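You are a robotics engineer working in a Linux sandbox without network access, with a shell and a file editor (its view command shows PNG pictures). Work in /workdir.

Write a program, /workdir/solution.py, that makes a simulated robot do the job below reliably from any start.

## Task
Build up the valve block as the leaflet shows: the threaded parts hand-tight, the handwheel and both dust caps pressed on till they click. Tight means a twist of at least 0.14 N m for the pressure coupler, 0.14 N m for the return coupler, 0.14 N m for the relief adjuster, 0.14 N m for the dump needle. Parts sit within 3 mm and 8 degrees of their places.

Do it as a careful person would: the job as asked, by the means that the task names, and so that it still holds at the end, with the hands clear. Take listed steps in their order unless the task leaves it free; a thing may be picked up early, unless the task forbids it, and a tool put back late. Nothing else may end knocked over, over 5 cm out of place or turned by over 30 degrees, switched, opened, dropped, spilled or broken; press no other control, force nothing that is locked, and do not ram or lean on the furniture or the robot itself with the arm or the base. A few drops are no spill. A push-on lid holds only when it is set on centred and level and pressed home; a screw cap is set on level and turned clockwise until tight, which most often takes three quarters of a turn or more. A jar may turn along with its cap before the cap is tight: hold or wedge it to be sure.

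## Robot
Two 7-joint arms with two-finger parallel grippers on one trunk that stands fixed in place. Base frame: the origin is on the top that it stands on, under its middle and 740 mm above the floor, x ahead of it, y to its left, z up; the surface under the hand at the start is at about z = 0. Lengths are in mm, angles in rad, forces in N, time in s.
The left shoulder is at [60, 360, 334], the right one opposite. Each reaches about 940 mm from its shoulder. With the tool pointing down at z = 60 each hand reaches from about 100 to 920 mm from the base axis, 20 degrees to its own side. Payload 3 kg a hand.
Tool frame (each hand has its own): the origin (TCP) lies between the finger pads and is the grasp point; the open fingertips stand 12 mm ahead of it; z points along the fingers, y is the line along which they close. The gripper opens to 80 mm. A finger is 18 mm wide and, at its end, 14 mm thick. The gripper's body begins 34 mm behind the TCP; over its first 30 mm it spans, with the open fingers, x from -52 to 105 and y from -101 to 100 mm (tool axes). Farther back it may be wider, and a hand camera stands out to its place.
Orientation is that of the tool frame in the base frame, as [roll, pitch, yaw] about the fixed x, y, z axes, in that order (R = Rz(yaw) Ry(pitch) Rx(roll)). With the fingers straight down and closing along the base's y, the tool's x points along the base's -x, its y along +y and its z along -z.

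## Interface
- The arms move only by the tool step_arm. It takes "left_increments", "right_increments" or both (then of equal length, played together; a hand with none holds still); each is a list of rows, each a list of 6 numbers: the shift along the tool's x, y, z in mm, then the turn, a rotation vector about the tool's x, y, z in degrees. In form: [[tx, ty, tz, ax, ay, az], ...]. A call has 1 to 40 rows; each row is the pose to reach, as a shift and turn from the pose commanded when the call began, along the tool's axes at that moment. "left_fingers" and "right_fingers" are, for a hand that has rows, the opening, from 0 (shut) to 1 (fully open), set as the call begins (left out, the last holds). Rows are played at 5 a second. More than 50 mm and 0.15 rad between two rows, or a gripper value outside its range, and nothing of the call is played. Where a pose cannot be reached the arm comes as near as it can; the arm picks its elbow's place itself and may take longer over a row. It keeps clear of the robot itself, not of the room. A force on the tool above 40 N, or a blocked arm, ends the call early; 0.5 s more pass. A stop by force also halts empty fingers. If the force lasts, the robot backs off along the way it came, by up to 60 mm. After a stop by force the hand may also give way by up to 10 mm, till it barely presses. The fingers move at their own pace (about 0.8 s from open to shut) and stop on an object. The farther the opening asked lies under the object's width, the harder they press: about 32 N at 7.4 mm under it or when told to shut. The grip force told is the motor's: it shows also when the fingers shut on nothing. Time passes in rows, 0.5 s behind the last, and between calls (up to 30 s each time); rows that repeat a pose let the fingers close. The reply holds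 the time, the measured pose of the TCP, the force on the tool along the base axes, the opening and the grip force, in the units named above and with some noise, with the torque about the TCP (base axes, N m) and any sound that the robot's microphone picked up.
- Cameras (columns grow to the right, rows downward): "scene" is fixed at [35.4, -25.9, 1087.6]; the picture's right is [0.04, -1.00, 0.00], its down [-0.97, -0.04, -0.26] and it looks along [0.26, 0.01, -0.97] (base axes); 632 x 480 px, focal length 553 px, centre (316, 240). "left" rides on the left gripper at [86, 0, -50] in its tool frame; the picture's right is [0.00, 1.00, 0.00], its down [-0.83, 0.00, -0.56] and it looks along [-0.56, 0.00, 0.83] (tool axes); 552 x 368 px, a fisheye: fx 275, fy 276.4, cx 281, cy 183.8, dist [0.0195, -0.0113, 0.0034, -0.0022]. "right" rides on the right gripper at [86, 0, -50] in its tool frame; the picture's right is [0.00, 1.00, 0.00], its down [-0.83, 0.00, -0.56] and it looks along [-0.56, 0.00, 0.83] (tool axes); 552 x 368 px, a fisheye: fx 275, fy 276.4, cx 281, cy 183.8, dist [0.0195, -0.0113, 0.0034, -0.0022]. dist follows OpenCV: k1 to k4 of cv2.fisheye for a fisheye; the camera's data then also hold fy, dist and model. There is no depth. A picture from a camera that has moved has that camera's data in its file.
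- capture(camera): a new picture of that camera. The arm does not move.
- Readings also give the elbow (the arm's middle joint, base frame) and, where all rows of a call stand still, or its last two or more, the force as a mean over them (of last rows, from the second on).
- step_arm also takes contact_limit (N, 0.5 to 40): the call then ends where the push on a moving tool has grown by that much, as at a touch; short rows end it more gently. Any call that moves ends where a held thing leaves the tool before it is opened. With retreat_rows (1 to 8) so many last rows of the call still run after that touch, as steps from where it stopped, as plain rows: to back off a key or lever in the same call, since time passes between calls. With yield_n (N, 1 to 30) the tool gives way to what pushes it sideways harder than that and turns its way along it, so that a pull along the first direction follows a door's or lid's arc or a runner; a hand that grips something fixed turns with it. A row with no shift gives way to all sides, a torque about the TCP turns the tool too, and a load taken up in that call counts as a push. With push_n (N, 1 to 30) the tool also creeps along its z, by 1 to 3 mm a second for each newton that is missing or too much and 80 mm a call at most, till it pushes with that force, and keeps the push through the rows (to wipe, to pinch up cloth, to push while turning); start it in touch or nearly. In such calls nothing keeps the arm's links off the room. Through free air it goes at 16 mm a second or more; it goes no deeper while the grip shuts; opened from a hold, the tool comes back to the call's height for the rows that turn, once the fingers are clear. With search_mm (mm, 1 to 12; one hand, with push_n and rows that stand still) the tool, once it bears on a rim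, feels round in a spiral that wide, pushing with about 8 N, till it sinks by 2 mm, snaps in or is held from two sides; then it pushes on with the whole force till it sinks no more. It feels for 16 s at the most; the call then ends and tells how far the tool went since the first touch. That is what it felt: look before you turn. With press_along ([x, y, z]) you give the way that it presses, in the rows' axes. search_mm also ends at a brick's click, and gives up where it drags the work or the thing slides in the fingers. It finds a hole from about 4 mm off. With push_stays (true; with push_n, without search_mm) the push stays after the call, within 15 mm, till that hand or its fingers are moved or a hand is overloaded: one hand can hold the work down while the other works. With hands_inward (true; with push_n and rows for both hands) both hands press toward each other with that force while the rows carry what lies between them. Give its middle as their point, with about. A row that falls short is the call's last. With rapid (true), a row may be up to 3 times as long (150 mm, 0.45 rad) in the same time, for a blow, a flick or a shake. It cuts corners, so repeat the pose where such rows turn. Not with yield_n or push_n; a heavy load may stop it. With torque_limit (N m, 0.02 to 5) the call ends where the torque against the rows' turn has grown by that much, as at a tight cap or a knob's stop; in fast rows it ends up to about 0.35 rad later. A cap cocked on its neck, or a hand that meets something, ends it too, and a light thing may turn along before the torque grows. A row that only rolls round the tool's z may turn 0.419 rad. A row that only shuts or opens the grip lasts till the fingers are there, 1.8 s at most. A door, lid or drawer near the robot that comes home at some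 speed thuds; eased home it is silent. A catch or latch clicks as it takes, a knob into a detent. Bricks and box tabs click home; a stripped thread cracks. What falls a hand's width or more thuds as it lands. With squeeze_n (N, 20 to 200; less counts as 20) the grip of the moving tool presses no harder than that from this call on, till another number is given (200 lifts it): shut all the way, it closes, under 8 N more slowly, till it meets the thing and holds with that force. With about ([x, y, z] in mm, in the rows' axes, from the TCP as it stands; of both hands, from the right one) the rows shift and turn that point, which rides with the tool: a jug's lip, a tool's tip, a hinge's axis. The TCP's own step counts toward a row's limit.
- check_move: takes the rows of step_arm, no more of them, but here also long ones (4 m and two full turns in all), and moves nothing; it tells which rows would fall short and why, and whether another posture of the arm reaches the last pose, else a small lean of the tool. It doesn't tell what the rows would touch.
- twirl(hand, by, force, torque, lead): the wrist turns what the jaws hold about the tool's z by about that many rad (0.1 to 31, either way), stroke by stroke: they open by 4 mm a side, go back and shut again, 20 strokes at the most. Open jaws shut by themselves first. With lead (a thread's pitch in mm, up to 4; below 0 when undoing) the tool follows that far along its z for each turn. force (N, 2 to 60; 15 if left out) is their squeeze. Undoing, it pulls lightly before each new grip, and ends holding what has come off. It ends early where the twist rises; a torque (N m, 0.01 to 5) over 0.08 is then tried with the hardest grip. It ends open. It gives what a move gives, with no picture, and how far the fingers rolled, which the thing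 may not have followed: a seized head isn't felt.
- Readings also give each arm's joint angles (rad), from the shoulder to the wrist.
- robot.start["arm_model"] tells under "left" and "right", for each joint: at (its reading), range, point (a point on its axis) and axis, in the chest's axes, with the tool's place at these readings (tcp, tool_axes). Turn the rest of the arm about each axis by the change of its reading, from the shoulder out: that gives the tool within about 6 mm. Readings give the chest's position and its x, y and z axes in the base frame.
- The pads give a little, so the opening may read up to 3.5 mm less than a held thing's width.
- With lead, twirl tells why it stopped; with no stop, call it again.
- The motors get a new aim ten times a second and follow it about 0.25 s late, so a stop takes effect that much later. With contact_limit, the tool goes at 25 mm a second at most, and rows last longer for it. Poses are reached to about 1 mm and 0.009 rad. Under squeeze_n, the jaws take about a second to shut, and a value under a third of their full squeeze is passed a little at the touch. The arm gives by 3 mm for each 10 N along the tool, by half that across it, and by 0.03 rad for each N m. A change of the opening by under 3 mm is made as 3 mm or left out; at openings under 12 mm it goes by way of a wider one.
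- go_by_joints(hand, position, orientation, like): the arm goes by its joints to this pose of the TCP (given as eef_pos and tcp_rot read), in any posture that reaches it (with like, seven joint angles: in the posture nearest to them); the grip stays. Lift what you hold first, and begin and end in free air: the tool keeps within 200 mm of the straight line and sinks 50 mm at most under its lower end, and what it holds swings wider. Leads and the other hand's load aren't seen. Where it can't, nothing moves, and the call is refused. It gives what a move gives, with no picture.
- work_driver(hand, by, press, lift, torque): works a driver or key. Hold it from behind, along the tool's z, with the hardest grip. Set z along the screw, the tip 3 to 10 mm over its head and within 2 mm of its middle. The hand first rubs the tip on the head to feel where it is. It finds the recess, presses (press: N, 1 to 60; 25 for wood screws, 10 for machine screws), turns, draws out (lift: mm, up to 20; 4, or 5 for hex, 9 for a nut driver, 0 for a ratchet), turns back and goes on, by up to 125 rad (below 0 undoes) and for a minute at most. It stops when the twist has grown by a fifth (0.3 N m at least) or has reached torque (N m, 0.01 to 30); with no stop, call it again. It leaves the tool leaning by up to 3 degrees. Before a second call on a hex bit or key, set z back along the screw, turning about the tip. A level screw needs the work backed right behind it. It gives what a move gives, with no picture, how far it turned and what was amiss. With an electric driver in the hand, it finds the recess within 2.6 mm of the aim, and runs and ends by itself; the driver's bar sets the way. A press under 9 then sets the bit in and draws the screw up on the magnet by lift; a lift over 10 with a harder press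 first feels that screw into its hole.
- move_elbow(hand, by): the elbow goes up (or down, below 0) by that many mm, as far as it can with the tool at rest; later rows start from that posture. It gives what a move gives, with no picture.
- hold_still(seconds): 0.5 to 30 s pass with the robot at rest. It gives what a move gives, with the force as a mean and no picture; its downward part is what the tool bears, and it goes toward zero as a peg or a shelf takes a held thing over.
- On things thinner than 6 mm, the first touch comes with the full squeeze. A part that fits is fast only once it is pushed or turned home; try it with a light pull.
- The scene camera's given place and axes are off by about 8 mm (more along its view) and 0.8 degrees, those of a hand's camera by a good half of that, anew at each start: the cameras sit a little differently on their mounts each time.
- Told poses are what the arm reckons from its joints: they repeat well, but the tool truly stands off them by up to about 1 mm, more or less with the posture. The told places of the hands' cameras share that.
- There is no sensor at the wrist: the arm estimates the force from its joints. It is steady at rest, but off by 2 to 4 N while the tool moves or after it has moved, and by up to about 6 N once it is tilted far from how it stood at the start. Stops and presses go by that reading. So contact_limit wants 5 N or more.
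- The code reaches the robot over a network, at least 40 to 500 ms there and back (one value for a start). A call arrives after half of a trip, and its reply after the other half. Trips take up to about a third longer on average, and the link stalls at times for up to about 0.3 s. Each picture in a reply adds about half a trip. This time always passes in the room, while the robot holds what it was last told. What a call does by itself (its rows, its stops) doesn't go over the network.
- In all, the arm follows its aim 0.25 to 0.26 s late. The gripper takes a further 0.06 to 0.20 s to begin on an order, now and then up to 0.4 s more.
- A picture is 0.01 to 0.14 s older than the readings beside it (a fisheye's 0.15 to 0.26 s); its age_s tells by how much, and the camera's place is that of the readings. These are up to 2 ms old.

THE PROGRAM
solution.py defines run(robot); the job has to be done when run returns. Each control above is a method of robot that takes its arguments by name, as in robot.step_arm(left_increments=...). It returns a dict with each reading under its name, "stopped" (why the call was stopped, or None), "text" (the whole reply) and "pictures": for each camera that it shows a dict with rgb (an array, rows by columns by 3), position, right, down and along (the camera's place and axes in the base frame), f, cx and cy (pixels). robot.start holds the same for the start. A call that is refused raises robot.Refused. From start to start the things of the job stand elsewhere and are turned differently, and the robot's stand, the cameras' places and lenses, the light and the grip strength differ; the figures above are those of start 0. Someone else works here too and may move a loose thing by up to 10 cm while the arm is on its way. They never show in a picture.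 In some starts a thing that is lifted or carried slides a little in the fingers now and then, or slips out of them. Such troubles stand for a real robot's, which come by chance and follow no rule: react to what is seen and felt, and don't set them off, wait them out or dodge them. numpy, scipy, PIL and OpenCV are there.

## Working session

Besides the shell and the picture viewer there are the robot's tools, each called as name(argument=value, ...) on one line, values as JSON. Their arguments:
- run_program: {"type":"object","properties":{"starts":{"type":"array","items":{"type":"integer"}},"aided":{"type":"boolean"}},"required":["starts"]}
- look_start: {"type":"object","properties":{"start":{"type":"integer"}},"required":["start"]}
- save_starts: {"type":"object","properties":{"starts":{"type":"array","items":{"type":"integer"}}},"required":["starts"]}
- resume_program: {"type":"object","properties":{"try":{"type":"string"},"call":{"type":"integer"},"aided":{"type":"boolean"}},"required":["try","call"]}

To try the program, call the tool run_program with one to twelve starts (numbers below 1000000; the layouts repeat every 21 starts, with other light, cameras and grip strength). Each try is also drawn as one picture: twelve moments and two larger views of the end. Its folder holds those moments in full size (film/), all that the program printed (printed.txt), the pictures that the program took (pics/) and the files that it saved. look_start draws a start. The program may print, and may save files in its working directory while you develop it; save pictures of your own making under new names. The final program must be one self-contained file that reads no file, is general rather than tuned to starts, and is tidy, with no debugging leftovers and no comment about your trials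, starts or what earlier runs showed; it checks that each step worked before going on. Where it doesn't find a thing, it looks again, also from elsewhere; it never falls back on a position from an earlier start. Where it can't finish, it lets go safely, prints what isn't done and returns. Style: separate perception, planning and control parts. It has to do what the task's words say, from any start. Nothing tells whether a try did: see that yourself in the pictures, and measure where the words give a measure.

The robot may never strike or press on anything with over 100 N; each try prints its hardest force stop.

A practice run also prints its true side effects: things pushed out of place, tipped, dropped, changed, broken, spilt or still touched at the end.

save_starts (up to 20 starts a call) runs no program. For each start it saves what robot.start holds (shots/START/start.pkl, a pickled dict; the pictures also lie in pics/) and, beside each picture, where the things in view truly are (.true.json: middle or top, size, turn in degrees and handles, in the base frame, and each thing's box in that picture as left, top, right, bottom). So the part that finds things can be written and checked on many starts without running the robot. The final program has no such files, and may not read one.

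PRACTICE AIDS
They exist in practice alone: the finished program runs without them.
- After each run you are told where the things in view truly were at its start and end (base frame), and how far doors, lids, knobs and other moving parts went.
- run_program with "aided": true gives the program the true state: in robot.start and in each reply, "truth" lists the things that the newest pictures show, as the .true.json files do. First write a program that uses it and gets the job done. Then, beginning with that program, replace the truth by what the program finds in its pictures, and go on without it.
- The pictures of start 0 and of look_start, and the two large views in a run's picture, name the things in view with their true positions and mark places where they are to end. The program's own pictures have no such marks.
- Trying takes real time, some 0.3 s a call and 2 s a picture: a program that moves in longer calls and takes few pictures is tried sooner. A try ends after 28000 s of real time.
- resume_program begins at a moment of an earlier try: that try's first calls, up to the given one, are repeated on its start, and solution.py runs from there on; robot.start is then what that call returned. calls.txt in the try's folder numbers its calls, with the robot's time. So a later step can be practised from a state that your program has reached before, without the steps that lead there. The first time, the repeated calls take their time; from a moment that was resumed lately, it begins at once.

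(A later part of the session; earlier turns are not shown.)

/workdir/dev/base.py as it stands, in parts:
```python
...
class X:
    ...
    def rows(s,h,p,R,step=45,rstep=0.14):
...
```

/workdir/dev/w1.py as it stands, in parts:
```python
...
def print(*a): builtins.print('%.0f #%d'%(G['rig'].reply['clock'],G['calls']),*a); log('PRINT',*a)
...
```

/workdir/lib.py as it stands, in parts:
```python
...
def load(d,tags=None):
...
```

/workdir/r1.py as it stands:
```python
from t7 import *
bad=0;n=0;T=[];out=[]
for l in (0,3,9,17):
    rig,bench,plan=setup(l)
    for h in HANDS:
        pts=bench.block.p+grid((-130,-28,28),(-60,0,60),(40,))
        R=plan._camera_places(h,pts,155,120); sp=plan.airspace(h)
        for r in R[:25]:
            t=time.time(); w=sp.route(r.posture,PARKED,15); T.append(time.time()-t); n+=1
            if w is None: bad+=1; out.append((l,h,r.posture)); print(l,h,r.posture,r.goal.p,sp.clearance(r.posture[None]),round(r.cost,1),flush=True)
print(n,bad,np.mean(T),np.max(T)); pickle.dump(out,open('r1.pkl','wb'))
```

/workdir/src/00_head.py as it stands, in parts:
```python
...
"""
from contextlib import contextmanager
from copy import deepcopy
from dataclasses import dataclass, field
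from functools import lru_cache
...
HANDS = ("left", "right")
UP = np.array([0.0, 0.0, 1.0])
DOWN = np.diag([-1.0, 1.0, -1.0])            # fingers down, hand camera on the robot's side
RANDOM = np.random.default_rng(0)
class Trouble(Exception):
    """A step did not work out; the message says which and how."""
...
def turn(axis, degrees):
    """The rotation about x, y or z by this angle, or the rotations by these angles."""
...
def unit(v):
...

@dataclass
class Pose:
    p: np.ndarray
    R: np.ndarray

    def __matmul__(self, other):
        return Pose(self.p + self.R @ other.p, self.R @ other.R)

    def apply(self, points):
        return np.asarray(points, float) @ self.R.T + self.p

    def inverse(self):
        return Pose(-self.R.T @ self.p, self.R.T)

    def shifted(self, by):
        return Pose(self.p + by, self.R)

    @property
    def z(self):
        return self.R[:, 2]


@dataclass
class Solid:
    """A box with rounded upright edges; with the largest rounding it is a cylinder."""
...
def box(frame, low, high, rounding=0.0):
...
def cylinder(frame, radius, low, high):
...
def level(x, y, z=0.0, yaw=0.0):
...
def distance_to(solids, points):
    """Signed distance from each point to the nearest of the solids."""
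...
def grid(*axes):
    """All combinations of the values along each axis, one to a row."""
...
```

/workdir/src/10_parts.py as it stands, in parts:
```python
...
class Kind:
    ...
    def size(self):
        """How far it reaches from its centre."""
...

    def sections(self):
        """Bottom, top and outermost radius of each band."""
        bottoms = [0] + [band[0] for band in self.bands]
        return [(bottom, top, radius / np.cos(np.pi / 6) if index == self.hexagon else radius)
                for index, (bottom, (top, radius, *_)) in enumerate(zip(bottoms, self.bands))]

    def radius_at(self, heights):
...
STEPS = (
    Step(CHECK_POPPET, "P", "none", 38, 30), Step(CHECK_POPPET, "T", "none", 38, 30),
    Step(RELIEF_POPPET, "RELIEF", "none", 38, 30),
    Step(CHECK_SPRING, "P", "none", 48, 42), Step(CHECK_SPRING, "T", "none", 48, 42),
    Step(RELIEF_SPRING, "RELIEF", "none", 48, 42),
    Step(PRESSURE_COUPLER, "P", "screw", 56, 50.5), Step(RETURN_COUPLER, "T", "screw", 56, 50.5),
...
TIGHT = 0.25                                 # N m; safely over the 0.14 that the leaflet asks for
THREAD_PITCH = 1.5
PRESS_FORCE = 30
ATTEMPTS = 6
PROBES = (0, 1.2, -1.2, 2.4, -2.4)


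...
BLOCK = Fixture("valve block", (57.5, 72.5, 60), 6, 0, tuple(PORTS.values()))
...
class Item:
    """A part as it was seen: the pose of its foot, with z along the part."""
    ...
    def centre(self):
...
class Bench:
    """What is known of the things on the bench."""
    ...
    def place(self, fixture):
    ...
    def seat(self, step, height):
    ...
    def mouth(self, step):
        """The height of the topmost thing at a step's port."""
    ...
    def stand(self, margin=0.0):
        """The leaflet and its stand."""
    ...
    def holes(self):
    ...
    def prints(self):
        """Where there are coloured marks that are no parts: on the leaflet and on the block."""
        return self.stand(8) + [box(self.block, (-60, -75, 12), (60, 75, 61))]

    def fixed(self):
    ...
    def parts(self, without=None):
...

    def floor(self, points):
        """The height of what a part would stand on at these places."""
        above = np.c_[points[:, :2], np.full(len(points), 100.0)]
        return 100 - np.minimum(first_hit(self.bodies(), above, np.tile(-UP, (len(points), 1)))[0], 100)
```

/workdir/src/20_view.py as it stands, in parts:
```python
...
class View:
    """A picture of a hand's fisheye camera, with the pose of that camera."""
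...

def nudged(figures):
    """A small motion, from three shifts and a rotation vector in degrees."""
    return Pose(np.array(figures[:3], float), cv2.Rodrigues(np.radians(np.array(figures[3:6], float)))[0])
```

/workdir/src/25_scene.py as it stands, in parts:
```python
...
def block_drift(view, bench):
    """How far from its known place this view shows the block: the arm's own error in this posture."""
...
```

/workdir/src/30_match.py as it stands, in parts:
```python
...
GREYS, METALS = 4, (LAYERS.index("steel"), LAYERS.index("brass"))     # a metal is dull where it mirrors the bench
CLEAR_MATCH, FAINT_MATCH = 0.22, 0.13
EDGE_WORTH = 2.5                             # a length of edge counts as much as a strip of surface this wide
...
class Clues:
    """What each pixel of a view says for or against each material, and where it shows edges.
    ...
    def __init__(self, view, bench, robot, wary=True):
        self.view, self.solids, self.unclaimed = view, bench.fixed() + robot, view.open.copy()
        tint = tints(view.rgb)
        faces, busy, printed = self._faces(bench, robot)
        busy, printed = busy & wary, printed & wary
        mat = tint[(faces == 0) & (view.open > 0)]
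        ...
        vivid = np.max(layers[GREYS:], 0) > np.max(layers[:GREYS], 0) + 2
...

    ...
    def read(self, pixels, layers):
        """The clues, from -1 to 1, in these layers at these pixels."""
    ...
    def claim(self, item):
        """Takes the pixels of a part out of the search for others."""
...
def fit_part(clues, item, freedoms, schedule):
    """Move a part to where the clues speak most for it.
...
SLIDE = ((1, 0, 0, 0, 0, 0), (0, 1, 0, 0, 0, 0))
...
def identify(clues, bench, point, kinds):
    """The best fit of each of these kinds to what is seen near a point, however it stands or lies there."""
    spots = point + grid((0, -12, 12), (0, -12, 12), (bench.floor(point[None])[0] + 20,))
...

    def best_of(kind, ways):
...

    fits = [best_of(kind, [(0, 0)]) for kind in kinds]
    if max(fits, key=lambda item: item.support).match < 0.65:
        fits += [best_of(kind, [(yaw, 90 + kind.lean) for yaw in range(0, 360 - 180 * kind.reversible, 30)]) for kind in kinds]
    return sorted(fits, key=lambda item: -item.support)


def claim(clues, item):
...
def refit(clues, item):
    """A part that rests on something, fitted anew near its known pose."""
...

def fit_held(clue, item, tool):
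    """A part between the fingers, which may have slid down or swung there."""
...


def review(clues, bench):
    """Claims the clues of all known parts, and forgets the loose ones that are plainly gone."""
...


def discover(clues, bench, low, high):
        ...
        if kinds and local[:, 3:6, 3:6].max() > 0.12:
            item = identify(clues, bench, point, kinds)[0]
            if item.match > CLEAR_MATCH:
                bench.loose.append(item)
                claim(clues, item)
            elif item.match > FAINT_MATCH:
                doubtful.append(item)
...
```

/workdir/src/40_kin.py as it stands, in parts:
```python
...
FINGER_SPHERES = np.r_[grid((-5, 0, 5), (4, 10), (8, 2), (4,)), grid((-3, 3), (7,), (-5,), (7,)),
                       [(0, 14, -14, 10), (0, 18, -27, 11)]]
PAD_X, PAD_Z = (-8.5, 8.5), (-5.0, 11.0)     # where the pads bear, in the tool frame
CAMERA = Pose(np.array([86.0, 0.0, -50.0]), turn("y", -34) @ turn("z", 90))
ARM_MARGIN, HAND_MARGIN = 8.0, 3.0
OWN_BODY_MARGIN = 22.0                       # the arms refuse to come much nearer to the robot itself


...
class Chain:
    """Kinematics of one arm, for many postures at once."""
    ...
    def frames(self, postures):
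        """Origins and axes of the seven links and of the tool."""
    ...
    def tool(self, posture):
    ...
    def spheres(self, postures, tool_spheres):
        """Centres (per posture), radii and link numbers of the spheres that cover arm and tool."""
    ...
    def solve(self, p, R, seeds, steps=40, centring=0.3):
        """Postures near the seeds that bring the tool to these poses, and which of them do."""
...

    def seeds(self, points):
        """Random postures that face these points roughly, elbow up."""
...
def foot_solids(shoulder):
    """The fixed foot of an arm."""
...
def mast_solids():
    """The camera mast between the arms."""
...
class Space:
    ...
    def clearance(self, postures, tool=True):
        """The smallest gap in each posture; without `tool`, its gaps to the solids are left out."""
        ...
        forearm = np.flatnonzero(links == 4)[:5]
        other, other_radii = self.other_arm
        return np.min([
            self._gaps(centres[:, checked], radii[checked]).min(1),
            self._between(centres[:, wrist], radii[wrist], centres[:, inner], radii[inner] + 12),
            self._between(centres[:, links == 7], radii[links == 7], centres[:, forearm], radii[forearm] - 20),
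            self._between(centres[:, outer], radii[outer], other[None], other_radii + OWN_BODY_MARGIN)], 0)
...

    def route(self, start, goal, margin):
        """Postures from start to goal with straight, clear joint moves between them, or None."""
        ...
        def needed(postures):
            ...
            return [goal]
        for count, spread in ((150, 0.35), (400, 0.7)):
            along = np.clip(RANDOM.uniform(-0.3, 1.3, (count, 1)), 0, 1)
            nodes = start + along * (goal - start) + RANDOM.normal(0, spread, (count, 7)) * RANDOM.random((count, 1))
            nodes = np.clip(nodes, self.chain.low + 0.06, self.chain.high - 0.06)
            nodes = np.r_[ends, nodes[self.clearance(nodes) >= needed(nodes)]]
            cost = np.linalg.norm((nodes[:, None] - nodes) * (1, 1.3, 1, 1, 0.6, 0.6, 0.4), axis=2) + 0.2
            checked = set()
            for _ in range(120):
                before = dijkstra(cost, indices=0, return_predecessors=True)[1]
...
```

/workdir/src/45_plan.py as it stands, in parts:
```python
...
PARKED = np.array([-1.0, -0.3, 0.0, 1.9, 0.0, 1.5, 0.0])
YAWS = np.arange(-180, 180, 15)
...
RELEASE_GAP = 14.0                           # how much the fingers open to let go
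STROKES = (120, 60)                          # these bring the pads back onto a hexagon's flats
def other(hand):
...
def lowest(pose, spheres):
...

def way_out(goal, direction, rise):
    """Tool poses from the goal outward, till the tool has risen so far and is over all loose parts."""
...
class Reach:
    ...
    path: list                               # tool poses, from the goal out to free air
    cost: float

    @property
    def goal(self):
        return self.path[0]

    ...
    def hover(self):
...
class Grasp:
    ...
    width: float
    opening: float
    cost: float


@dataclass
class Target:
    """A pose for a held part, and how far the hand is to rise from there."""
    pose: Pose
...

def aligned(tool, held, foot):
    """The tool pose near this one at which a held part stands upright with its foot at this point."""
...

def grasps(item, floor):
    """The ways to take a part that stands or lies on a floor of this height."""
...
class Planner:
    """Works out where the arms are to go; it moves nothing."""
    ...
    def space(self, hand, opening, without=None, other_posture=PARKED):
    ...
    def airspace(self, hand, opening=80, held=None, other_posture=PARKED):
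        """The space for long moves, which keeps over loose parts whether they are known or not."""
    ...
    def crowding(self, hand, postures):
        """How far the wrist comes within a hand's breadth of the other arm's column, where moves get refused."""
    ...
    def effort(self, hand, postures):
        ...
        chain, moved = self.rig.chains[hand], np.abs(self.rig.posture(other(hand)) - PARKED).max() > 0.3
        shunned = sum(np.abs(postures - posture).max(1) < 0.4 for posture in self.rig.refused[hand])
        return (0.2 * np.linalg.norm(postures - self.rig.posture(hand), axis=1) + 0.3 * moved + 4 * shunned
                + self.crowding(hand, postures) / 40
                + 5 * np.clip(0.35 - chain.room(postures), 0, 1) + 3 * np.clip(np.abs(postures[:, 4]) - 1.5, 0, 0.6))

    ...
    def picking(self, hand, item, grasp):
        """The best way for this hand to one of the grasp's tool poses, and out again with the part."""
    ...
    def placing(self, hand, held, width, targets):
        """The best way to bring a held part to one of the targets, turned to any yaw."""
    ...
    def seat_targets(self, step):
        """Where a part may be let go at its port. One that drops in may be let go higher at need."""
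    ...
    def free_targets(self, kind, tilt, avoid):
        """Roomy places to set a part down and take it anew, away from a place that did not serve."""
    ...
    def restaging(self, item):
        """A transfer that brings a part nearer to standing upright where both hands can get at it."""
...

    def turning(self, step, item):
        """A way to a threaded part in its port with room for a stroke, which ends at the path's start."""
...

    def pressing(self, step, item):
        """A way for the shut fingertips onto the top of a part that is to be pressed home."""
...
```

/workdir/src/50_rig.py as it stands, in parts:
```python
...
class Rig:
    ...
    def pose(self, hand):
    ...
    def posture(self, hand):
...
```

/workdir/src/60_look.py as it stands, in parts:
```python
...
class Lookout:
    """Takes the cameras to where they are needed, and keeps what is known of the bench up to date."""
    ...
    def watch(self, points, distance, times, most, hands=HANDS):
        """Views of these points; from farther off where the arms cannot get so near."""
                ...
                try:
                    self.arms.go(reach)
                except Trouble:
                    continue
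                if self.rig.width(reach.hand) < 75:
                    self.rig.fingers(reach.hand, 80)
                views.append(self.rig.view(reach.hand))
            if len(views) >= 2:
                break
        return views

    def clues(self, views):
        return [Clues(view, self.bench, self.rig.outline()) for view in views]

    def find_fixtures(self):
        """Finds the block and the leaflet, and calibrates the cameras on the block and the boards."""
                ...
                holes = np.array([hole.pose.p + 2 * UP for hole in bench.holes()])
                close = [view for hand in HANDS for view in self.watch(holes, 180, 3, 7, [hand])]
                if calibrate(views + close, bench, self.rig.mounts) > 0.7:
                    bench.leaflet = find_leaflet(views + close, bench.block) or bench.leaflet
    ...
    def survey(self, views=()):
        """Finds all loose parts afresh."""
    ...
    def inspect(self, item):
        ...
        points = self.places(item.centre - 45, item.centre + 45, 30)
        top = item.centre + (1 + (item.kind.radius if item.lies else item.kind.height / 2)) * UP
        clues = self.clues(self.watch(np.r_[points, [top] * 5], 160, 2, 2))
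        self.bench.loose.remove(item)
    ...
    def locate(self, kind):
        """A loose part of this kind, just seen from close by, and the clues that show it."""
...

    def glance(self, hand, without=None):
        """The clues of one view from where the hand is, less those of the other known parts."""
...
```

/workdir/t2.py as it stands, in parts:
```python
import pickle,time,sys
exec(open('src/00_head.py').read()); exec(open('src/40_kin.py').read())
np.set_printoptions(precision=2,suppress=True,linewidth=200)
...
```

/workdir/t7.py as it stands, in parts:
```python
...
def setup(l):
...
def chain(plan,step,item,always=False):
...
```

```bash
cd /workdir && cp -r src src_017 && python - <<'E'
def sub(f,a,b):
    s=open(f).read(); assert s.count(a)==1,(f,a,s.count(a)); open(f,'w').write(s.replace(a,b))
# kinematics: folded arm, raised route nodes
sub('src/40_kin.py','''        other, other_radii = self.other_arm
        return np.min([
''','''        other, other_radii = self.other_arm
        fold = postures[:, 3] - 0.3 * np.sin(postures[:, 4])
        return np.min([
            400 * (FOLD_LIMIT - fold),
''')
sub('src/40_kin.py','''OWN_BODY_MARGIN = 22.0                       # the arms refuse to come much nearer to the robot itself
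''','''OWN_BODY_MARGIN = 22.0                       # the arms refuse to come much nearer to the robot itself,
FOLD_LIMIT = 3.11                            # and to fold a twisted forearm farther against the upper arm
''')
sub('src/40_kin.py','''        for count, spread in ((150, 0.35), (400, 0.7)):
            along = np.clip(RANDOM.uniform(-0.3, 1.3, (count, 1)), 0, 1)
            nodes = start + along * (goal - start) + RANDOM.normal(0, spread, (count, 7)) * RANDOM.random((count, 1))
            nodes = np.clip(nodes, self.chain.low + 0.06, self.chain.high - 0.06)
            nodes = np.r_[ends, nodes[self.clearance(nodes) >= needed(nodes)]]
''','''        for count, spread in ((60, 0.2), (150, 0.35), (400, 0.7)):
            along = np.clip(RANDOM.uniform(-0.3, 1.3, (count, 1)), 0, 1)
            nodes = start + along * (goal - start) + RANDOM.normal(0, spread, (count, 7)) * RANDOM.random((count, 1))
            nodes = self.chain.raised(nodes, RANDOM.uniform(0, 500 * spread, count))
            nodes = np.r_[nodes, self.chain.raised(np.tile(ends, (3, 1)), np.repeat((40, 90, 160), 2))]
            nodes = np.clip(nodes, self.chain.low + 0.06, self.chain.high - 0.06)
            nodes = np.r_[ends, nodes[self.clearance(nodes) >= needed(nodes)]]
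''')
sub('src/40_kin.py','''    def seeds(self, points):''','''    def raised(self, postures, heights):
        """Postures like these, with the tool about so much higher."""
        origins, axes = self.frames(postures)
        return self.solve(origins[:, 7] + np.outer(heights, UP), axes[:, 7], postures, 4)[0]

    def seeds(self, points):''')
sub('src/45_plan.py','''np.abs(postures - posture).max(1) < 0.4 for''','''np.abs(postures - posture)[:, :5].max(1) < 0.4 for''')
E
OMP_NUM_THREADS=1 python r1.py
```

```text
0 right [-0.6   1.09  1.59  2.65 -1.38  1.32 -3.51] [248.09 -35.21 127.84] [32.37] 2.7
0 right [-0.65  1.02  1.54  2.62 -1.28  1.13 -2.96] [265.66 -28.42 127.42] [40.] 1.6
0 right [-0.91  0.99  1.5   2.6  -1.06  1.05 -1.67] [327.03 -88.7  123.95] [40.] 1.3
188 3 0.10019154244280876 3.723681688308716
```

```bash
cd /workdir && cat > r2.py <<'E'
from t7 import *
for l,h,q in pickle.load(open('r1.pkl','rb'))[-1:]:
    rig,bench,plan=setup(l); sp=plan.airspace(h); Q=np.linspace(q,PARKED,14)
    print(sp.clearance(Q)); o=sp.chain.frames(Q)[0]; print(np.c_[o[:,3],o[:,7]].round())
    c,r,lk=sp.chain.spheres(Q,sp.tool_spheres)
    for s in sp.solids:
        g=(distance_to([s],c[:,lk>=2])-r[lk>=2]).min(1)
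        if g.min()<15: print(s.pose.p,s.half,g.round())
E
OMP_NUM_THREADS=1 python r2.py
```

```text
[ 40.    10.55 -15.72 -34.18 -31.87  -6.82  25.09  40.    40.    40.    40.    40.    40.    40.  ]
[[ 289. -521.  502.  327.  -89.  124.]
 [ 280. -514.  521.  359. -142.   95.]
 [ 269. -506.  539.  388. -203.   76.]
 [ 256. -498.  556.  413. -268.   70.]
 [ 242. -489.  573.  433. -336.   75.]
 [ 227. -479.  589.  448. -404.   92.]
 [ 210. -467.  604.  457. -470.  121.]
 [ 191. -455.  618.  459. -532.  159.]
 [ 171. -441.  630.  454. -589.  207.]
 [ 149. -426.  641.  441. -640.  262.]
 [ 126. -408.  650.  421. -683.  324.]
 [ 102. -390.  656.  393. -717.  390.]
 [  77. -369.  660.  357. -741.  459.]
 [  52. -348.  660.  313. -754.  528.]]
[571.15 -67.65 113.82] (np.float64(33.0), np.float64(216.0), np.float64(161.5)) [ 83.  27. -16. -34. -32.   7.  75. 119. 181. 252. 321. 383. 453. 528.]
[612.27 -77.14  60.  ] (np.float64(70.5), np.float64(216.0), np.float64(60.0)) [ 89.  35.  -7. -22. -13.  59. 128. 205. 259. 319. 387. 461. 540. 558.]
[ 480. -335.   28.] (np.float64(13.856406460551018), np.float64(13.856406460551018), np.float64(28.0)) [212. 147.  71.  38. -11.  51. 101. 178. 242. 305. 376. 453. 530. 581.]
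[500.   0.  26.] (np.float64(1000.0), np.float64(1500.0), np.float64(36.0)) [ 49.  11. -16. -27. -24.  -7.  25.  70. 124. 186. 245. 309. 380. 403.]
```

```bash
cd /workdir && python - <<'E'
def sub(f,a,b):
    s=open(f).read(); assert s.count(a)==1,(f,a,s.count(a)); open(f,'w').write(s.replace(a,b))
sub('src/40_kin.py','''            checked = set()
''','''            for end, share in product((0, 1), (0.5, 0.25, 0.75, 0.12, 0.38, 0.62)):
                linked = np.flatnonzero(cost[end])
                between = ends[end] + share * (nodes[linked] - ends[end])
                barred = linked[self.clearance(between) < needed(between)]
                cost[end, barred] = cost[barred, end] = 0
            checked = set()
''')
E
OMP_NUM_THREADS=1 python r1.py
```

```text
0 right [-0.6   1.09  1.59  2.65 -1.38  1.32 -3.51] [248.09 -35.21 127.84] [32.37] 2.7
0 right [-0.65  1.02  1.54  2.62 -1.28  1.13 -2.96] [265.66 -28.42 127.42] [40.] 1.6
0 right [-0.91  0.99  1.5   2.6  -1.06  1.05 -1.67] [327.03 -88.7  123.95] [40.] 1.3
188 3 0.10708037969913889 4.475967884063721
```

```bash
cd /workdir && cat >> r2.py <<'E'
for H in (40,90,160,250,350):
    q2=sp.chain.raised(q[None],np.array([H]))[0]; print(H,q2,sp.chain.tool(q2).p,sp.clearance(np.linspace(q,q2,8)).round(),sp.clearance(np.linspace(q2,PARKED,12)).round())
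print(sp.route(q,PARKED,15))
E
OMP_NUM_THREADS=1 python r2.py | tail -6; python - <<'E'
import numpy as np
from scipy.sparse.csgraph import dijkstra
c=np.array([[0.2,0,1],[0,0.2,1],[1,1,0.2]]); print(dijkstra(c,indices=0,return_predecessors=True))
E
```

```text
40 [-0.98  0.99  1.63  2.6  -0.96  1.13 -1.69] [327.03 -88.7  163.95] [40. 40. 40. 40. 40. 40. 40. 40.] [ 40.  38.  -9. -44. -15.  30.  40.  40.  40.  40.  40.  40.]
90 [-1.05  0.98  1.79  2.58 -0.84  1.22 -1.73] [327.03 -88.7  213.95] [40. 40. 40. 40. 40. 40. 40. 40.] [ 40.  40.  12. -24. -24.  40.  40.  40.  40.  40.  40.  40.]
160 [-1.13  0.97  1.99  2.51 -0.68  1.34 -1.77] [327.03 -88.7  283.95] [40. 40. 40. 40. 40. 40. 40. 40.] [ 40.  40.  39.   1. -33.  32.  36.  40.  40.  40.  40.  40.]
250 [-1.13  0.97  2.16  2.36 -0.56  1.54 -1.77] [327.03 -88.7  373.95] [40. 40. 40. 40. 40. 40. 40. 40.] [ 40.  40.  40.  28. -38.  15.  19.  35.  40.  40.  40.  40.]
350 [-1.12  0.9   2.28  2.12 -0.43  1.73 -1.79] [326.98 -88.71 474.05] [40. 40. 40. 40. 40. 40. 40. 40.] [ 40.  40.  40.  40. -14.   7.   2.  21.  40.  40.  40.  40.]
None
(array([0., 2., 1.]), array([-9999,     2,     0], dtype=int32))
```

```bash
cd /workdir && python - <<'E'
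def sub(f,a,b):
    s=open(f).read(); assert s.count(a)==1,(f,a,s.count(a)); open(f,'w').write(s.replace(a,b))
s=open('src/40_kin.py').read()
a=s.index("        for count, spread in ((60, 0.2)"); b=s.index("            cost = np.linalg.norm((nodes[:, None]")
s=s[:a]+'''        for count, spread in ((60, 0.2), (150, 0.35), (400, 0.7)):
            nodes = self._waypoints(ends, count, spread)
            nodes = np.r_[ends, nodes[self.clearance(nodes) >= needed(nodes)]]
'''+s[b:]
s=s.replace('''    def route(self, start, goal, margin):''','''    def _waypoints(self, ends, count, spread):
        """Random postures between two others, with the tool higher; a third of them with the elbow up."""
        chain, along = self.chain, np.clip(RANDOM.uniform(-0.3, 1.3, (count, 1)), 0, 1)
        shares = np.c_[1 - along, along]
        postures = shares @ ends + RANDOM.normal(0, spread, (count, 7)) * RANDOM.random((count, 1))
        postures = chain.raised(postures, RANDOM.uniform(0, 500 * spread, count))
        postures[::3, :4] = chain.seeds(shares[::3] @ chain.frames(ends)[0][:, 7])[:, :4]
        postures = np.r_[postures, chain.raised(np.tile(ends, (3, 1)), np.repeat((40, 90, 160), 2))]
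        return np.clip(postures, chain.low + 0.06, chain.high - 0.06)

    def route(self, start, goal, margin):''')
open('src/40_kin.py','w').write(s)
sub('src/45_plan.py','''        return (0.2 * np.linalg.norm(postures - self.rig.posture(hand), axis=1) + 0.3 * moved + 4 * shunned
                + self.crowding(hand, postures) / 40
''','''        elbow_aside = np.abs(np.sin(postures[:, 1]) * np.sin(postures[:, 2]))
        return (0.2 * np.linalg.norm(postures - self.rig.posture(hand), axis=1) + 0.3 * moved + 4 * shunned
                + self.crowding(hand, postures) / 40 + 3 * np.clip(elbow_aside - 0.4, 0, 1)
''')
E
sed -i 's/for l in (0,3,9,17)/for l in (0,3,9,17,1,5,8,12)/' r1.py; OMP_NUM_THREADS=1 python r1.py
```

```text
1 right [-0.84  1.26  1.35  2.55 -1.41  0.8  -3.53] [336.73 -12.81 114.41] [39.08] 4.5
366 1 0.1004422981230939 5.3185014724731445
```

```bash
cd /workdir && python - <<'E'
def sub(f,a,b):
    s=open(f).read(); assert s.count(a)==1,(f,a,s.count(a)); open(f,'w').write(s.replace(a,b))
sub('src/40_kin.py','''    def route(self, start, goal, margin):
        """Postures from start to goal with straight, clear joint moves between them, or None."""''','''    def route(self, start, goal, margin, hints=()):
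        """Postures from start to goal with straight, clear joint moves between them, or None."""''')
sub('src/40_kin.py','''            nodes = self._waypoints(ends, count, spread)
''','''            nodes = np.vstack([self._waypoints(ends, count, spread), *hints])
''')
s=open('src/45_plan.py').read()
a=s.index("    def pressing(self")
s=s[:a]+'''    def touching(self, step, item, top):
        """A way for the fingers down onto a part in its port, and to both sides of its top."""
        tool = self.bench.seat(step, max(top + 4, BLOCK.size[2] + 14.5))
        opening = 2 * step.kind.radius + 12 if step.fastening == "none" else 0
        paths = [way_out(tool @ Pose(0 * UP, turn("z", yaw) @ DOWN), UP, 55) for yaw in YAWS]
        options = [self.reach(hand, self.space(hand, opening, item), paths) for hand in HANDS]
        if not any(options):
            raise Trouble(f"no room to reach the {step}")
        return min(filter(None, options), key=lambda reach: reach.cost)
'''
open('src/45_plan.py','w').write(s)
E
cat > src/50_rig.py <<'E'


# ======================================================================================
# Control: the robot's moves and readings
# ======================================================================================

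class Slipped(Trouble):
    """The part that was held has left the fingers."""


class Blocked(Trouble):
    """The arm cannot go where it was to go; it stands in free air."""


class Rig:
    """The robot's controls, in terms of poses in the base frame."""

    def __init__(self, robot):
        self.robot, self.reply, self.sounds = robot, robot.start, ""
        self.chains = {hand: Chain(hand, robot.start) for hand in HANDS}
        self.mounts = {hand: CAMERA for hand in HANDS}
        self.aims = {hand: self.pose(hand) for hand in HANDS}        # rows count from the pose last commanded
        self.passed = {hand: [] for hand in HANDS}
        self.refused = {hand: [] for hand in HANDS}
        self.mast = mast_solids()
        self.feet = [solid for hand in HANDS for solid in foot_solids(self.chains[hand].shoulder)]

    def outline(self):
        """The parts of the robot that never move out of a camera's way."""
        return self.mast + self.feet + [cylinder(level(*chain.shoulder[:2]), 65, 140, 400) for chain in self.chains.values()]

    def pose(self, hand):
        return Pose(np.array(self.reply[f"{hand}_eef_pos"], float),
                    Rotation.from_euler("xyz", self.reply[f"{hand}_tcp_rot"]).as_matrix())

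    def posture(self, hand):
        return np.array(self.reply[f"{hand}_joint angles"], float)

    def width(self, hand):
        return self.reply[f"{hand}_width"]

    def order(self, control, **arguments):
        """Give one order. Returns why it was stopped, or an empty text."""
        try:
            self.reply = getattr(self.robot, control)(**arguments)
        except self.robot.Refused as refusal:
            raise Blocked(f"the robot refused: {refusal}") from None
        self.sounds += str(self.reply.get("heard", ""))
        stop = self.reply["stopped"] or ""
        if "left the tool" in stop:
            self.aims = {hand: self.pose(hand) for hand in HANDS}
            raise Slipped("the part slipped out of the fingers")
        return stop

    def travel(self, hand, space, posture):
        """Go to a posture by the joints, round whatever is in the way."""
        trouble = Blocked("found no clear way for the arm")
        for margin, stride in ((15, 1.6), (25, 0.6), (6, 0.6)):
            route = space.route(self.posture(hand), posture, margin, self.passed[hand][-12:])
            try:
                for waypoint in route or ():
                    self._stride(hand, waypoint, stride)
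                if route:
                    return
            except Blocked as refusal:
                trouble = refusal
        self.refused[hand].append(posture)
        raise trouble

    def _stride(self, hand, goal, stride):
        self.passed[hand].append(self.posture(hand))
        postures = np.linspace(self.posture(hand), goal, int(np.abs(goal - self.posture(hand)).max() / stride) + 2)
        for before, posture in zip(postures, postures[1:]):
            stop = self._by_joints(hand, posture)
            if stop:
                self.refused[hand].append(goal)
                self._by_joints(hand, before)
                raise Trouble(stop)

    def _by_joints(self, hand, posture):
        tool = self.chains[hand].tool(posture)
        stop = self.order("go_by_joints", hand=hand, position=tool.p.tolist(), like=posture.tolist(),
                          orientation=Rotation.from_matrix(tool.R).as_euler("xyz").tolist())
        self.aims[hand] = self.pose(hand) if stop else tool
        return stop

    def glide(self, hand, goal, pace=15.0, opening=None, **options):
        """Move the tool straight to a pose, by `pace` mm a row. Returns why it stopped short, if it did."""
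        start = self.aims[hand]
        whole = figures_of(start.inverse() @ goal)
        count = 1 + int(max(np.linalg.norm(whole[:3]) / pace, np.linalg.norm(whole[3:]) / 8))
        stop = self._rows(hand, np.outer(np.linspace(0, 1, min(count, 40) + 1)[1:], whole), opening, **options)
        share = figures_of(start.inverse() @ self.pose(hand)) @ whole / max(whole @ whole, 1e-6) if stop else 1
        self.aims[hand] = start @ nudged(np.clip(share, 0, 1) * whole)
        return stop

    def lower(self, hand, goal, above, pace, limit):
        """Brings the tool from so far above down to a pose, making up on the way for how it lags behind its aim.

        It stops where it meets a force over the limit. Returns how far above the goal it ends.
        """
        lag = np.zeros(3)
        for point in (goal.shifted(above + 7 * unit(above)), goal.shifted(above)):
            self.glide(hand, point.shifted(lag), 8)
            lag += np.clip(point.p - self.pose(hand).p, -1, 1)
        self.glide(hand, goal.shifted(lag), pace, contact_limit=limit)
        return (self.pose(hand).p - goal.p) @ unit(above)

    def fingers(self, hand, opening):
        """Open or shut the fingers, with the tool at rest. Returns the opening that they come to."""
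        self._rows(hand, np.zeros((1, 6)), opening)
        return self.width(hand)

    def roll_to(self, hand, R):
        """Turn the tool about its own axis till it stands like this."""
        angle = figures_of(Pose(np.zeros(3), self.aims[hand].R.T @ R))[5]
        self._rows(hand, np.outer(np.linspace(0, angle, int(abs(angle) / 23) + 2)[1:], np.eye(6)[5]), None)
        self.aims[hand] = self.aims[hand] @ level(0, 0, 0, angle)

    def twirl(self, hand, angle):
        """Turn what stands between the fingers along its thread, and let go. Returns whether it got tight."""
        start = self.aims[hand]
        stop = self.order("twirl", hand=hand, by=np.radians(angle), force=25, torque=TIGHT, lead=THREAD_PITCH)
        roll = figures_of(start.inverse() @ self.pose(hand))[5]
        self.aims[hand] = start @ level(0, 0, THREAD_PITCH * roll / 360, roll)
        if "hold nothing" in stop:
            raise Trouble("there is nothing between the fingers to turn")
        return "rose to the torque" in stop

    def _rows(self, hand, rows, opening, **options):
        if opening is not None:
            options[f"{hand}_fingers"] = float(np.clip(opening / 80, 0, 1))
        return self.order("step_arm", **{f"{hand}_increments": rows.tolist()}, **options)

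    def view(self, hand):
        self.order("hold_still", seconds=0.5)
        picture = self.robot.capture(camera=hand)["pictures"][hand]
        return View(hand, picture, self.pose(hand), self.mounts[hand], self.width(hand))


class Arms:
    """Brings a hand to its work and back; the other arm is parked meanwhile."""

    def __init__(self, rig, plan):
        self.rig, self.plan = rig, plan

    def rise(self, height):
        for hand in HANDS:
            tool = self.rig.pose(hand)
            if tool.p[2] < height:
                self.rig.glide(hand, tool.shifted((height - tool.p[2]) * UP), 25)

    def park(self, hand):
        if np.abs(self.rig.posture(hand) - PARKED).max() > 0.3:
            self.rig.travel(hand, self.plan.airspace(hand, 80, None, self.rig.posture(other(hand))), PARKED)

    def go(self, reach, held=None):
        self.park(other(reach.hand))
        self.rig.travel(reach.hand, self.plan.airspace(reach.hand, self.rig.width(reach.hand), held), reach.posture)

    @contextmanager
    def at(self, planning, held=None):
        """The hand hovers over its work, and comes back there however the work ends.

        planning() gives the reach, or None; it is asked anew where the arm cannot go there.
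        """
        for _ in range(5):
            reach = planning()
            with suppress(Blocked):
                if reach:
                    self.go(reach, held)
                    break
        else:
            raise Blocked("found no way for the hand to its work")
        try:
            yield reach
        finally:
            self.rig.glide(reach.hand, reach.hover, 10)
E
cat > src/70_work.py <<'E'


# ======================================================================================
# Control: handling the parts
# ======================================================================================

@dataclass
class Load:
    """A part between a hand's fingers, with its pose in the tool frame."""
    hand: str
    part: Item
    width: float


class Fitter:
    """Picks parts up, sets them in or down, screws them tight, presses them home and feels how they sit."""

    def __init__(self, lookout):
        self.lookout, self.arms, self.rig = lookout, lookout.arms, lookout.rig
        self.plan, self.bench = lookout.plan, lookout.bench
        self.load = None

    def pick(self, item, clues, transfer):
        grasp, hand, rig = transfer.grasp, transfer.pick.hand, self.rig
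        planned = [transfer.pick]
        with self.arms.at(lambda: planned.pop() if planned else self.plan.picking(hand, item, grasp)) as reach:
            way = reach.hover.p - reach.goal.p
            above = way * min(1, (item.top + 4 - lowest(reach.goal, FINGER_SPHERES)) / way[2])
            rig.glide(hand, reach.goal.shifted(above + 12 * unit(way)), opening=grasp.opening)
            goal = self.lookout.confirm(hand, item, clues).pose @ item.pose.inverse() @ reach.goal
            if rig.lower(hand, goal, above, 5, 8) > 1.5:
                raise Trouble(f"the hand met something on its way down to the {item.kind.name}")
            if not grasp.fits(rig.fingers(hand, 0)):
                rig.fingers(hand, grasp.opening)
                raise Trouble(f"the fingers did not close on the {item.kind.name} as they should")
            self.lookout.lose(item)
            self.load = Load(hand, Item(item.kind, reach.goal.inverse() @ grasp.part.pose), rig.width(hand))

    def _carrying(self, targets):
        load = self.load
        return self.arms.at(lambda: self.plan.placing(load.hand, load.part, load.width, targets), load.part)

    def _release(self):
        load, self.load = self.load, None
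        self.rig.fingers(load.hand, load.width + RELEASE_GAP)
        return Item(load.part.kind, self.rig.pose(load.hand) @ load.part.pose)

    def set_down(self, targets):
        with self._carrying(targets) as reach:
            self.rig.lower(reach.hand, reach.goal.shifted(-1.0 * UP), 9 * UP, 1.5, 6)
            self.bench.loose.append(self._release())

    def insert(self, step):
        """Sets the held part in or on its port, feeling round where it does not go in at once, and lets go."""
        rig, load = self.rig, self.load
        with self._carrying(self.plan.seat_targets(step)) as reach:
            hand, foot = reach.hand, reach.goal @ load.part.pose
            above = (self.bench.mouth(step) + 6 - foot.p[2]) * UP
            rig.glide(hand, reach.goal.shifted(above + 12 * UP), 10)
            middle = reach.goal.shifted(block_drift(rig.view(hand), self.bench))
            shortfalls = []
            for aside in PROBES:
                shortfalls.append(rig.lower(hand, middle.shifted(aside), above, 1.5, 7))
                if shortfalls[-1] < 2.2:
                    break
                rig.glide(hand, middle.shifted(aside + above), 5)
            else:
                if min(shortfalls) > 6:
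                    raise Trouble(f"the {step} does not go in")
                rig.lower(hand, middle.shifted(PROBES[np.argmin(shortfalls)]), above, 1.5, 7)
            self._release()

    def screw(self, step, item):
        """Turns a threaded part clockwise, stroke by stroke. Returns whether it got tight."""
        with self.arms.at(lambda: self.plan.turning(step, item)) as reach:
            hand, rig, stroke = reach.hand, self.rig, reach.stroke
            rig.glide(hand, Pose(reach.goal.p + (step.entry - step.home) * UP, reach.hover.R), 8, step.kind.twirl_opening)
            for _ in range(int(360 * ((step.entry - step.home) / THREAD_PITCH + 3) / stroke)):
                if rig.twirl(hand, stroke):
                    return True
                rig.roll_to(hand, reach.hover.R)
        return False

    def gauge(self, step, item):
        """Feels with the shut fingertips how high a part stands in its port; presses a push fit home first.

        Returns the height of its foot, or None where it is not there.
        """
        rig, kind = self.rig, step.kind
        with self.arms.at(lambda: self.plan.touching(step, item, step.home + kind.height)) as reach:
            hand = reach.hand

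            def touch(pace, force):
                rig.glide(hand, reach.goal, pace, contact_limit=force)
                return rig.pose(hand).p[2] - FINGERTIP - kind.height

            rig.glide(hand, reach.hover, opening=0)
            foot = touch(1.5, 6)
            if step.fastening == "press" and step.home - 2 < foot < step.entry + 4:
                foot = touch(0.5, PRESS_FORCE)
            if step.fastening == "none" and abs(foot - step.home) < 3:
                rig.glide(hand, reach.goal.shifted(18 * UP))
                rig.fingers(hand, 2 * kind.radius + 12)
                rig.glide(hand, reach.goal, 5, contact_limit=8)
                girth = rig.fingers(hand, 0)
                rig.fingers(hand, 2 * kind.radius + 12)
                if abs(girth - 2 * kind.radius_at(kind.height) + 0.8) > 2:
                    return None
            return foot if foot > step.home - 3 else None
E
python - <<'E'
def sub(f,a,b):
    s=open(f).read(); assert s.count(a)==1,(f,a,s.count(a)); open(f,'w').write(s.replace(a,b))
import os; os.chdir('/workdir')
sub('src/00_head.py','from contextlib import contextmanager','from contextlib import contextmanager, suppress')
sub('src/20_view.py','''

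def nudged(figures):
    """A small motion, from three shifts and a rotation vector in degrees."""
    return Pose(np.array(figures[:3], float), cv2.Rodrigues(np.radians(np.array(figures[3:6], float)))[0])
''','')
sub('src/00_head.py','''@dataclass
class Solid:''','''def nudged(figures):
    """A motion, from three shifts and a rotation vector in degrees."""
    return Pose(np.array(figures[:3], float), cv2.Rodrigues(np.radians(np.array(figures[3:6], float)))[0])


def figures_of(motion):
    return np.r_[motion.p, Rotation.from_matrix(motion.R).as_rotvec(degrees=True)]


@dataclass
class Solid:''')
sub('src/10_parts.py','''PROBES = (0, 1.2, -1.2, 2.4, -2.4)
''','''PROBES = [np.zeros(3)] + [radius * turn("z", yaw + 25 * radius)[:, 0] for radius in (1.1, 2.2) for yaw in range(0, 720, 144)]
''')
sub('src/10_parts.py','''    def sections(self):''','''    @property
    def twirl_opening(self):
        return 2.32 * self.radius_at(self.grip - 8) + 10

    def sections(self):''')
sub('src/10_parts.py','''    @property
    def tilt(self):''','''    @property
    def top(self):
        """The height of its highest point, or a little more."""
        return self.centre[2] + abs(self.pose.z[2]) * self.kind.height / 2 + np.hypot(*self.pose.z[:2]) * self.kind.radius

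    @property
    def tilt(self):''')
sub('src/40_kin.py','''PAD_X, PAD_Z''','''FINGERTIP = 12.0
PAD_X, PAD_Z''') if 0 else None
s=open('src/40_kin.py').read(); s=s.replace('PAD_X, PAD_Z = (-8.5','FINGERTIP = 12.0\nPAD_X, PAD_Z = (-8.5'); open('src/40_kin.py','w').write(s)
sub('src/45_plan.py','''    cost: float

    @property
    def goal(self):''','''    cost: float
    stroke: float = 0.0                      # how far the hand has room to turn at its work

    @property
    def goal(self):''')
sub('src/45_plan.py','''    opening: float
    cost: float
''','''    opening: float
    cost: float

    def fits(self, width):
        """Whether fingers that read this opening hold the part as meant; the pads give, a hexagon has corners."""
        return -3.5 < width - self.width < 0.16 * self.width + 1
''')
s=open('src/45_plan.py').read()
a=s.index("def aligned("); b=s.index("def grasps(")
s=s[:a]+s[b:]
a=s.index("    def turning(self")
s=s[:a]+'''    def _from_above(self, item, opening, paths):
        reaches = [self.reach(hand, self.space(hand, opening, item), paths) for hand in HANDS]
        return min(filter(None, reaches), key=lambda reach: reach.cost, default=None)

    def turning(self, step, item):
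        """A way to a threaded part in its port with room for a stroke, which ends at the path's start."""
        tool, rise = self.bench.seat(step, step.home + step.kind.grip), step.kind.height - step.kind.grip + 40
        for stroke in STROKES:
            paths = [[pointing_down(tool, yaw - back) for back in np.arange(stroke, 0, -10)]
                     + way_out(pointing_down(tool, yaw), UP, rise) for yaw in range(-180, 180, 10)]
            reach = self._from_above(item, step.kind.twirl_opening, paths)
            if reach:
                return replace(reach, stroke=stroke)
        return None

    def touching(self, step, item):
        """A way for the fingers down onto the top of a part in its port, and to both sides of one that drops in."""
        tool = self.bench.seat(step, max(step.home + step.kind.height + 1, BLOCK.size[2] + FINGERTIP + 2.5))
        opening = (2 * step.kind.radius + 12) * (step.fastening == "none")
        return self._from_above(item, opening, [way_out(pointing_down(tool, yaw), UP, 45) for yaw in YAWS])
'''
s=s.replace('''def way_out(''','''def pointing_down(place, yaw):
    return place @ Pose(np.zeros(3), turn("z", yaw) @ DOWN)


def way_out(''')
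open('src/45_plan.py','w').write(s)
sub('src/70_work.py','self.plan.touching(step, item, step.home + kind.height)','self.plan.touching(step, item)')
sub('src/00_head.py','from dataclasses import dataclass, field','from dataclasses import dataclass, field, replace')

# perception
s=open('src/30_match.py').read()
a=s.index("def fit_held("); b=s.index("def review(")
s=s[:a]+s[b:]
open('src/30_match.py','w').write(s)
sub('src/30_match.py','''    fits = [best_of(kind, [(0, 0)]) for kind in kinds]
    if max(fits, key=lambda item: item.support).match < 0.65:
        fits += [best_of(kind, [(yaw, 90 + kind.lean) for yaw in range(0, 360 - 180 * kind.reversible, 30)]) for kind in kinds]
    return sorted(fits, key=lambda item: -item.support)
''','''    fits = [best_of(kind, [(0, 0)]) for kind in kinds]
    if max(fits, key=lambda item: item.support).match < 0.65:
        fits += [best_of(kind, [(yaw, 90 + kind.lean) for yaw in range(0, 360 - 180 * kind.reversible, 30)]) for kind in kinds]
    return max(filter(bench.has_room_for, fits), key=lambda item: item.support, default=None)
''')
sub('src/30_match.py','''"""The best fit of each of these kinds to what is seen near a point, however it stands or lies there."""''','''"""The best fit of one of these kinds to what is seen near a point, however it stands or lies there, or None."""''')
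sub('src/30_match.py','''            item = identify(clues, bench, point, kinds)[0]
            if item.match > CLEAR_MATCH:
''','''            item = identify(clues, bench, point, kinds)
            if item is None or item.support < LEAST_SUPPORT:
                continue
            if item.match > CLEAR_MATCH:
''')
sub('src/30_match.py','CLEAR_MATCH, FAINT_MATCH = 0.22, 0.13','CLEAR_MATCH, FAINT_MATCH, LEAST_SUPPORT = 0.22, 0.13, 100')
sub('src/10_parts.py','''    def floor(self, points):''','''    def has_room_for(self, item):
        """Whether a part could be where it seems to be, clear of the other things and resting on something."""
        heights = np.linspace(2, item.kind.height - 2, 7)
        axis = item.pose.apply(np.outer(heights, UP))
        bottom = 2 * item.centre[2] - item.top
        return distance_to(self.fixed() + self.parts(), axis).min() > 0 and self.floor(axis).max() > bottom - 2

    def floor(self, points):''')
sub('src/10_parts.py','''        """Where there are coloured marks that are no parts: on the leaflet and on the block."""
        return self.stand(8) + [box(self.block, (-60, -75, 12), (60, 75, 61))]''','''        """Where there are coloured marks that are no parts: on the leaflet and on the block's sides."""
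        return self.stand(8) + [box(self.block, (-60, -75, 12), (60, 75, 59))]''')

# lookout
s=open('src/60_look.py').read()
a=s.index("    def glance(self")
s=s[:a]+'''    def lose(self, item):
        """Notes that a loose part has left its place."""
        self.bench.loose.remove(item)
        self.trail.append(item.centre)

    def confirm(self, hand, item, clues):
        """A part that is about to be picked, as these clues and a last view from the hand over it show it."""
        last, = self.clues([self.rig.view(hand)], clues[0].wary)
        for known in self.bench.loose + self.bench.fitted:
            if known is not item:
                last.claim(known)
        seen = refit([last], item)
        if seen.match < 0 or (seen.match > CLEAR_MATCH and np.linalg.norm(seen.centre - item.centre) > 3.5):
            self.lose(item)
            raise Trouble(f"the {item.kind.name} is no longer where it was")
        return refit(clues + [last], item)

    def perched(self, step, foot):
        """A part that stands too high at its port, as it is seen there, and the clues that show it."""
        item = Item(step.kind, self.bench.seat(step, foot))
        clues = self.clues(self.watch(item.centre + grid((-15, 15), (-15, 15), (item.kind.height / 2,)), 150, 2, 2), False)
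        item = fit_part(clues, item, SLIDE, ((2, 4), (0.8, 1), (0.4, 1)))
        self.bench.loose.append(item)
        return item, clues
'''
s=s.replace('''    def clues(self, views):
        return [Clues(view, self.bench, self.rig.outline()) for view in views]''','''    def clues(self, views, wary=True):
        if not views:
            raise Blocked("cannot bring a camera to where it is needed")
        return [Clues(view, self.bench, self.rig.outline(), wary) for view in views]''')
s=s.replace('''                try:
                    self.arms.go(reach)
                except Trouble:
                    continue
                if self.rig.width(reach.hand) < 75:
                    self.rig.fingers(reach.hand, 80)
                views.append(self.rig.view(reach.hand))
''','''                with suppress(Trouble):
                    self.arms.go(reach)
                    if self.rig.width(reach.hand) < 75:
                        self.rig.fingers(reach.hand, 80)
                    views.append(self.rig.view(reach.hand))
''')
s=s.replace('''                close = [view for hand in HANDS for view in self.watch(holes, 180, 3, 7, [hand])]
''','''                close = [view for hand, side in zip(HANDS, (1, -1))
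                         for view in self.watch(holes[side * (holes[:, 1] - bench.block.p[1]) > -100], 180, 4, 6, [hand])]
''')
s=s.replace('''        top = item.centre + (1 + (item.kind.radius if item.lies else item.kind.height / 2)) * UP
''','''        top = np.r_[item.centre[:2], item.top + 1]
''')
open('src/60_look.py','w').write(s)
sub('src/30_match.py','''        self.view, self.solids, self.unclaimed = view, bench.fixed() + robot, view.open.copy()''','''        self.view, self.wary, self.solids, self.unclaimed = view, wary, bench.fixed() + robot, view.open.copy()''')
E
cat > src/80_job.py <<'E'


# ======================================================================================
# The job
# ======================================================================================

class Job:
    """The leaflet's steps in their order, each checked and tried anew where it went wrong."""

    def __init__(self, robot):
        self.rig, self.bench = Rig(robot), Bench()
        self.plan = Planner(self.rig, self.bench)
        self.arms = Arms(self.rig, self.plan)
        self.lookout = Lookout(self.arms)
        self.fitter = Fitter(self.lookout)
        self.done = []
        self.placed = None                   # the current step's part, once it is at its port
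        self.perch = None                    # the height at which it got stuck there

    def build(self):
        self.arms.rise(350)
        self.lookout.survey(self.lookout.find_fixtures())
        for step in STEPS:
            self.fit(step)
            self.done.append(step)

    def fit(self, step):
        for _ in range(ATTEMPTS):
            try:
                if not self.placed:
                    self.bring(step)
                return self.fasten(step)
            except Trouble as trouble:
                print(f"{step}: {trouble}")
                self.empty_hand(step, isinstance(trouble, Slipped))
        raise Trouble(f"gave up on the {step}")

    def bring(self, step):
        """Fetches the step's part and sets it at its port, by way of another place if it lies awkwardly."""
        for _ in range(4):
            perch, self.perch = self.perch, None
            item, clues = self.lookout.perched(step, perch) if perch else self.lookout.locate(step.kind)
            direct = self.plan.transfer(item, self.plan.seat_targets(step))
            transfer = direct or self.plan.restaging(item)
            if not transfer:
                raise Trouble(f"found no way to take the {item.kind.name}")
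            self.fitter.pick(item, clues, transfer)
            if direct:
                self.rig.sounds = ""
                self.fitter.insert(step)
                return self.note_placed(step)
            self.fitter.set_down(transfer.targets)
        raise Trouble(f"cannot get a fitting grip on the {step.kind.name}")

    def note_placed(self, step):
        self.placed = Item(step.kind, self.bench.seat(step, step.home if step.fastening == "none" else step.entry))
        self.bench.fitted.append(self.placed)

    def fasten(self, step):
        """Screws or presses the placed part home, and checks how it sits."""
        tight = step.fastening != "screw" or self.fitter.screw(step, self.placed)
        foot = self.fitter.gauge(step, self.placed)
        if foot is None or foot > step.home + SEAT_TOLERANCE:
            self.bench.fitted.remove(self.placed)
            self.lookout.trail.append(self.placed.centre)
            self.placed, self.perch = None, foot
            raise Trouble("it is not in its port" if foot is None else f"it stands {foot - step.home:.0f} mm too high")
        if not tight:
            raise Trouble("it is not tight yet")
        if step.fastening == "press" and "snap" not in self.rig.sounds:
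            raise Trouble("it has not clicked yet")
        self.placed.pose, self.placed = self.bench.seat(step, step.home), None

    def empty_hand(self, step, slipped):
        """Sets down what is still held, or notes where it fell."""
        load = self.fitter.load
        if load and not slipped:
            held = Item(load.part.kind, self.rig.pose(load.hand) @ load.part.pose)
            with suppress(Trouble):
                self.fitter.set_down(self.plan.free_targets(held.kind, held.lies * (90 + held.kind.lean), held.centre))
        if self.fitter.load:
            self.lookout.trail.append(self.rig.pose(load.hand).p)
            self.fitter.load = None
            self.rig.fingers(load.hand, 80)

    def finish(self):
        for hand in HANDS:
            self.arms.park(hand)


def run(robot):
    job = Job(robot)
    try:
        job.build()
    except Trouble as trouble:
        print(f"Stopped: {trouble}.")
    job.finish()
    left = [str(step) for step in STEPS if step not in job.done]
    print("Not done: " + ", ".join(left) + "." if left else "The valve block is built up.")
E
sed -i 's/^ATTEMPTS = 6/SEAT_TOLERANCE = 3.0\nATTEMPTS = 8/' src/10_parts.py
```

```text
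(no output)
```

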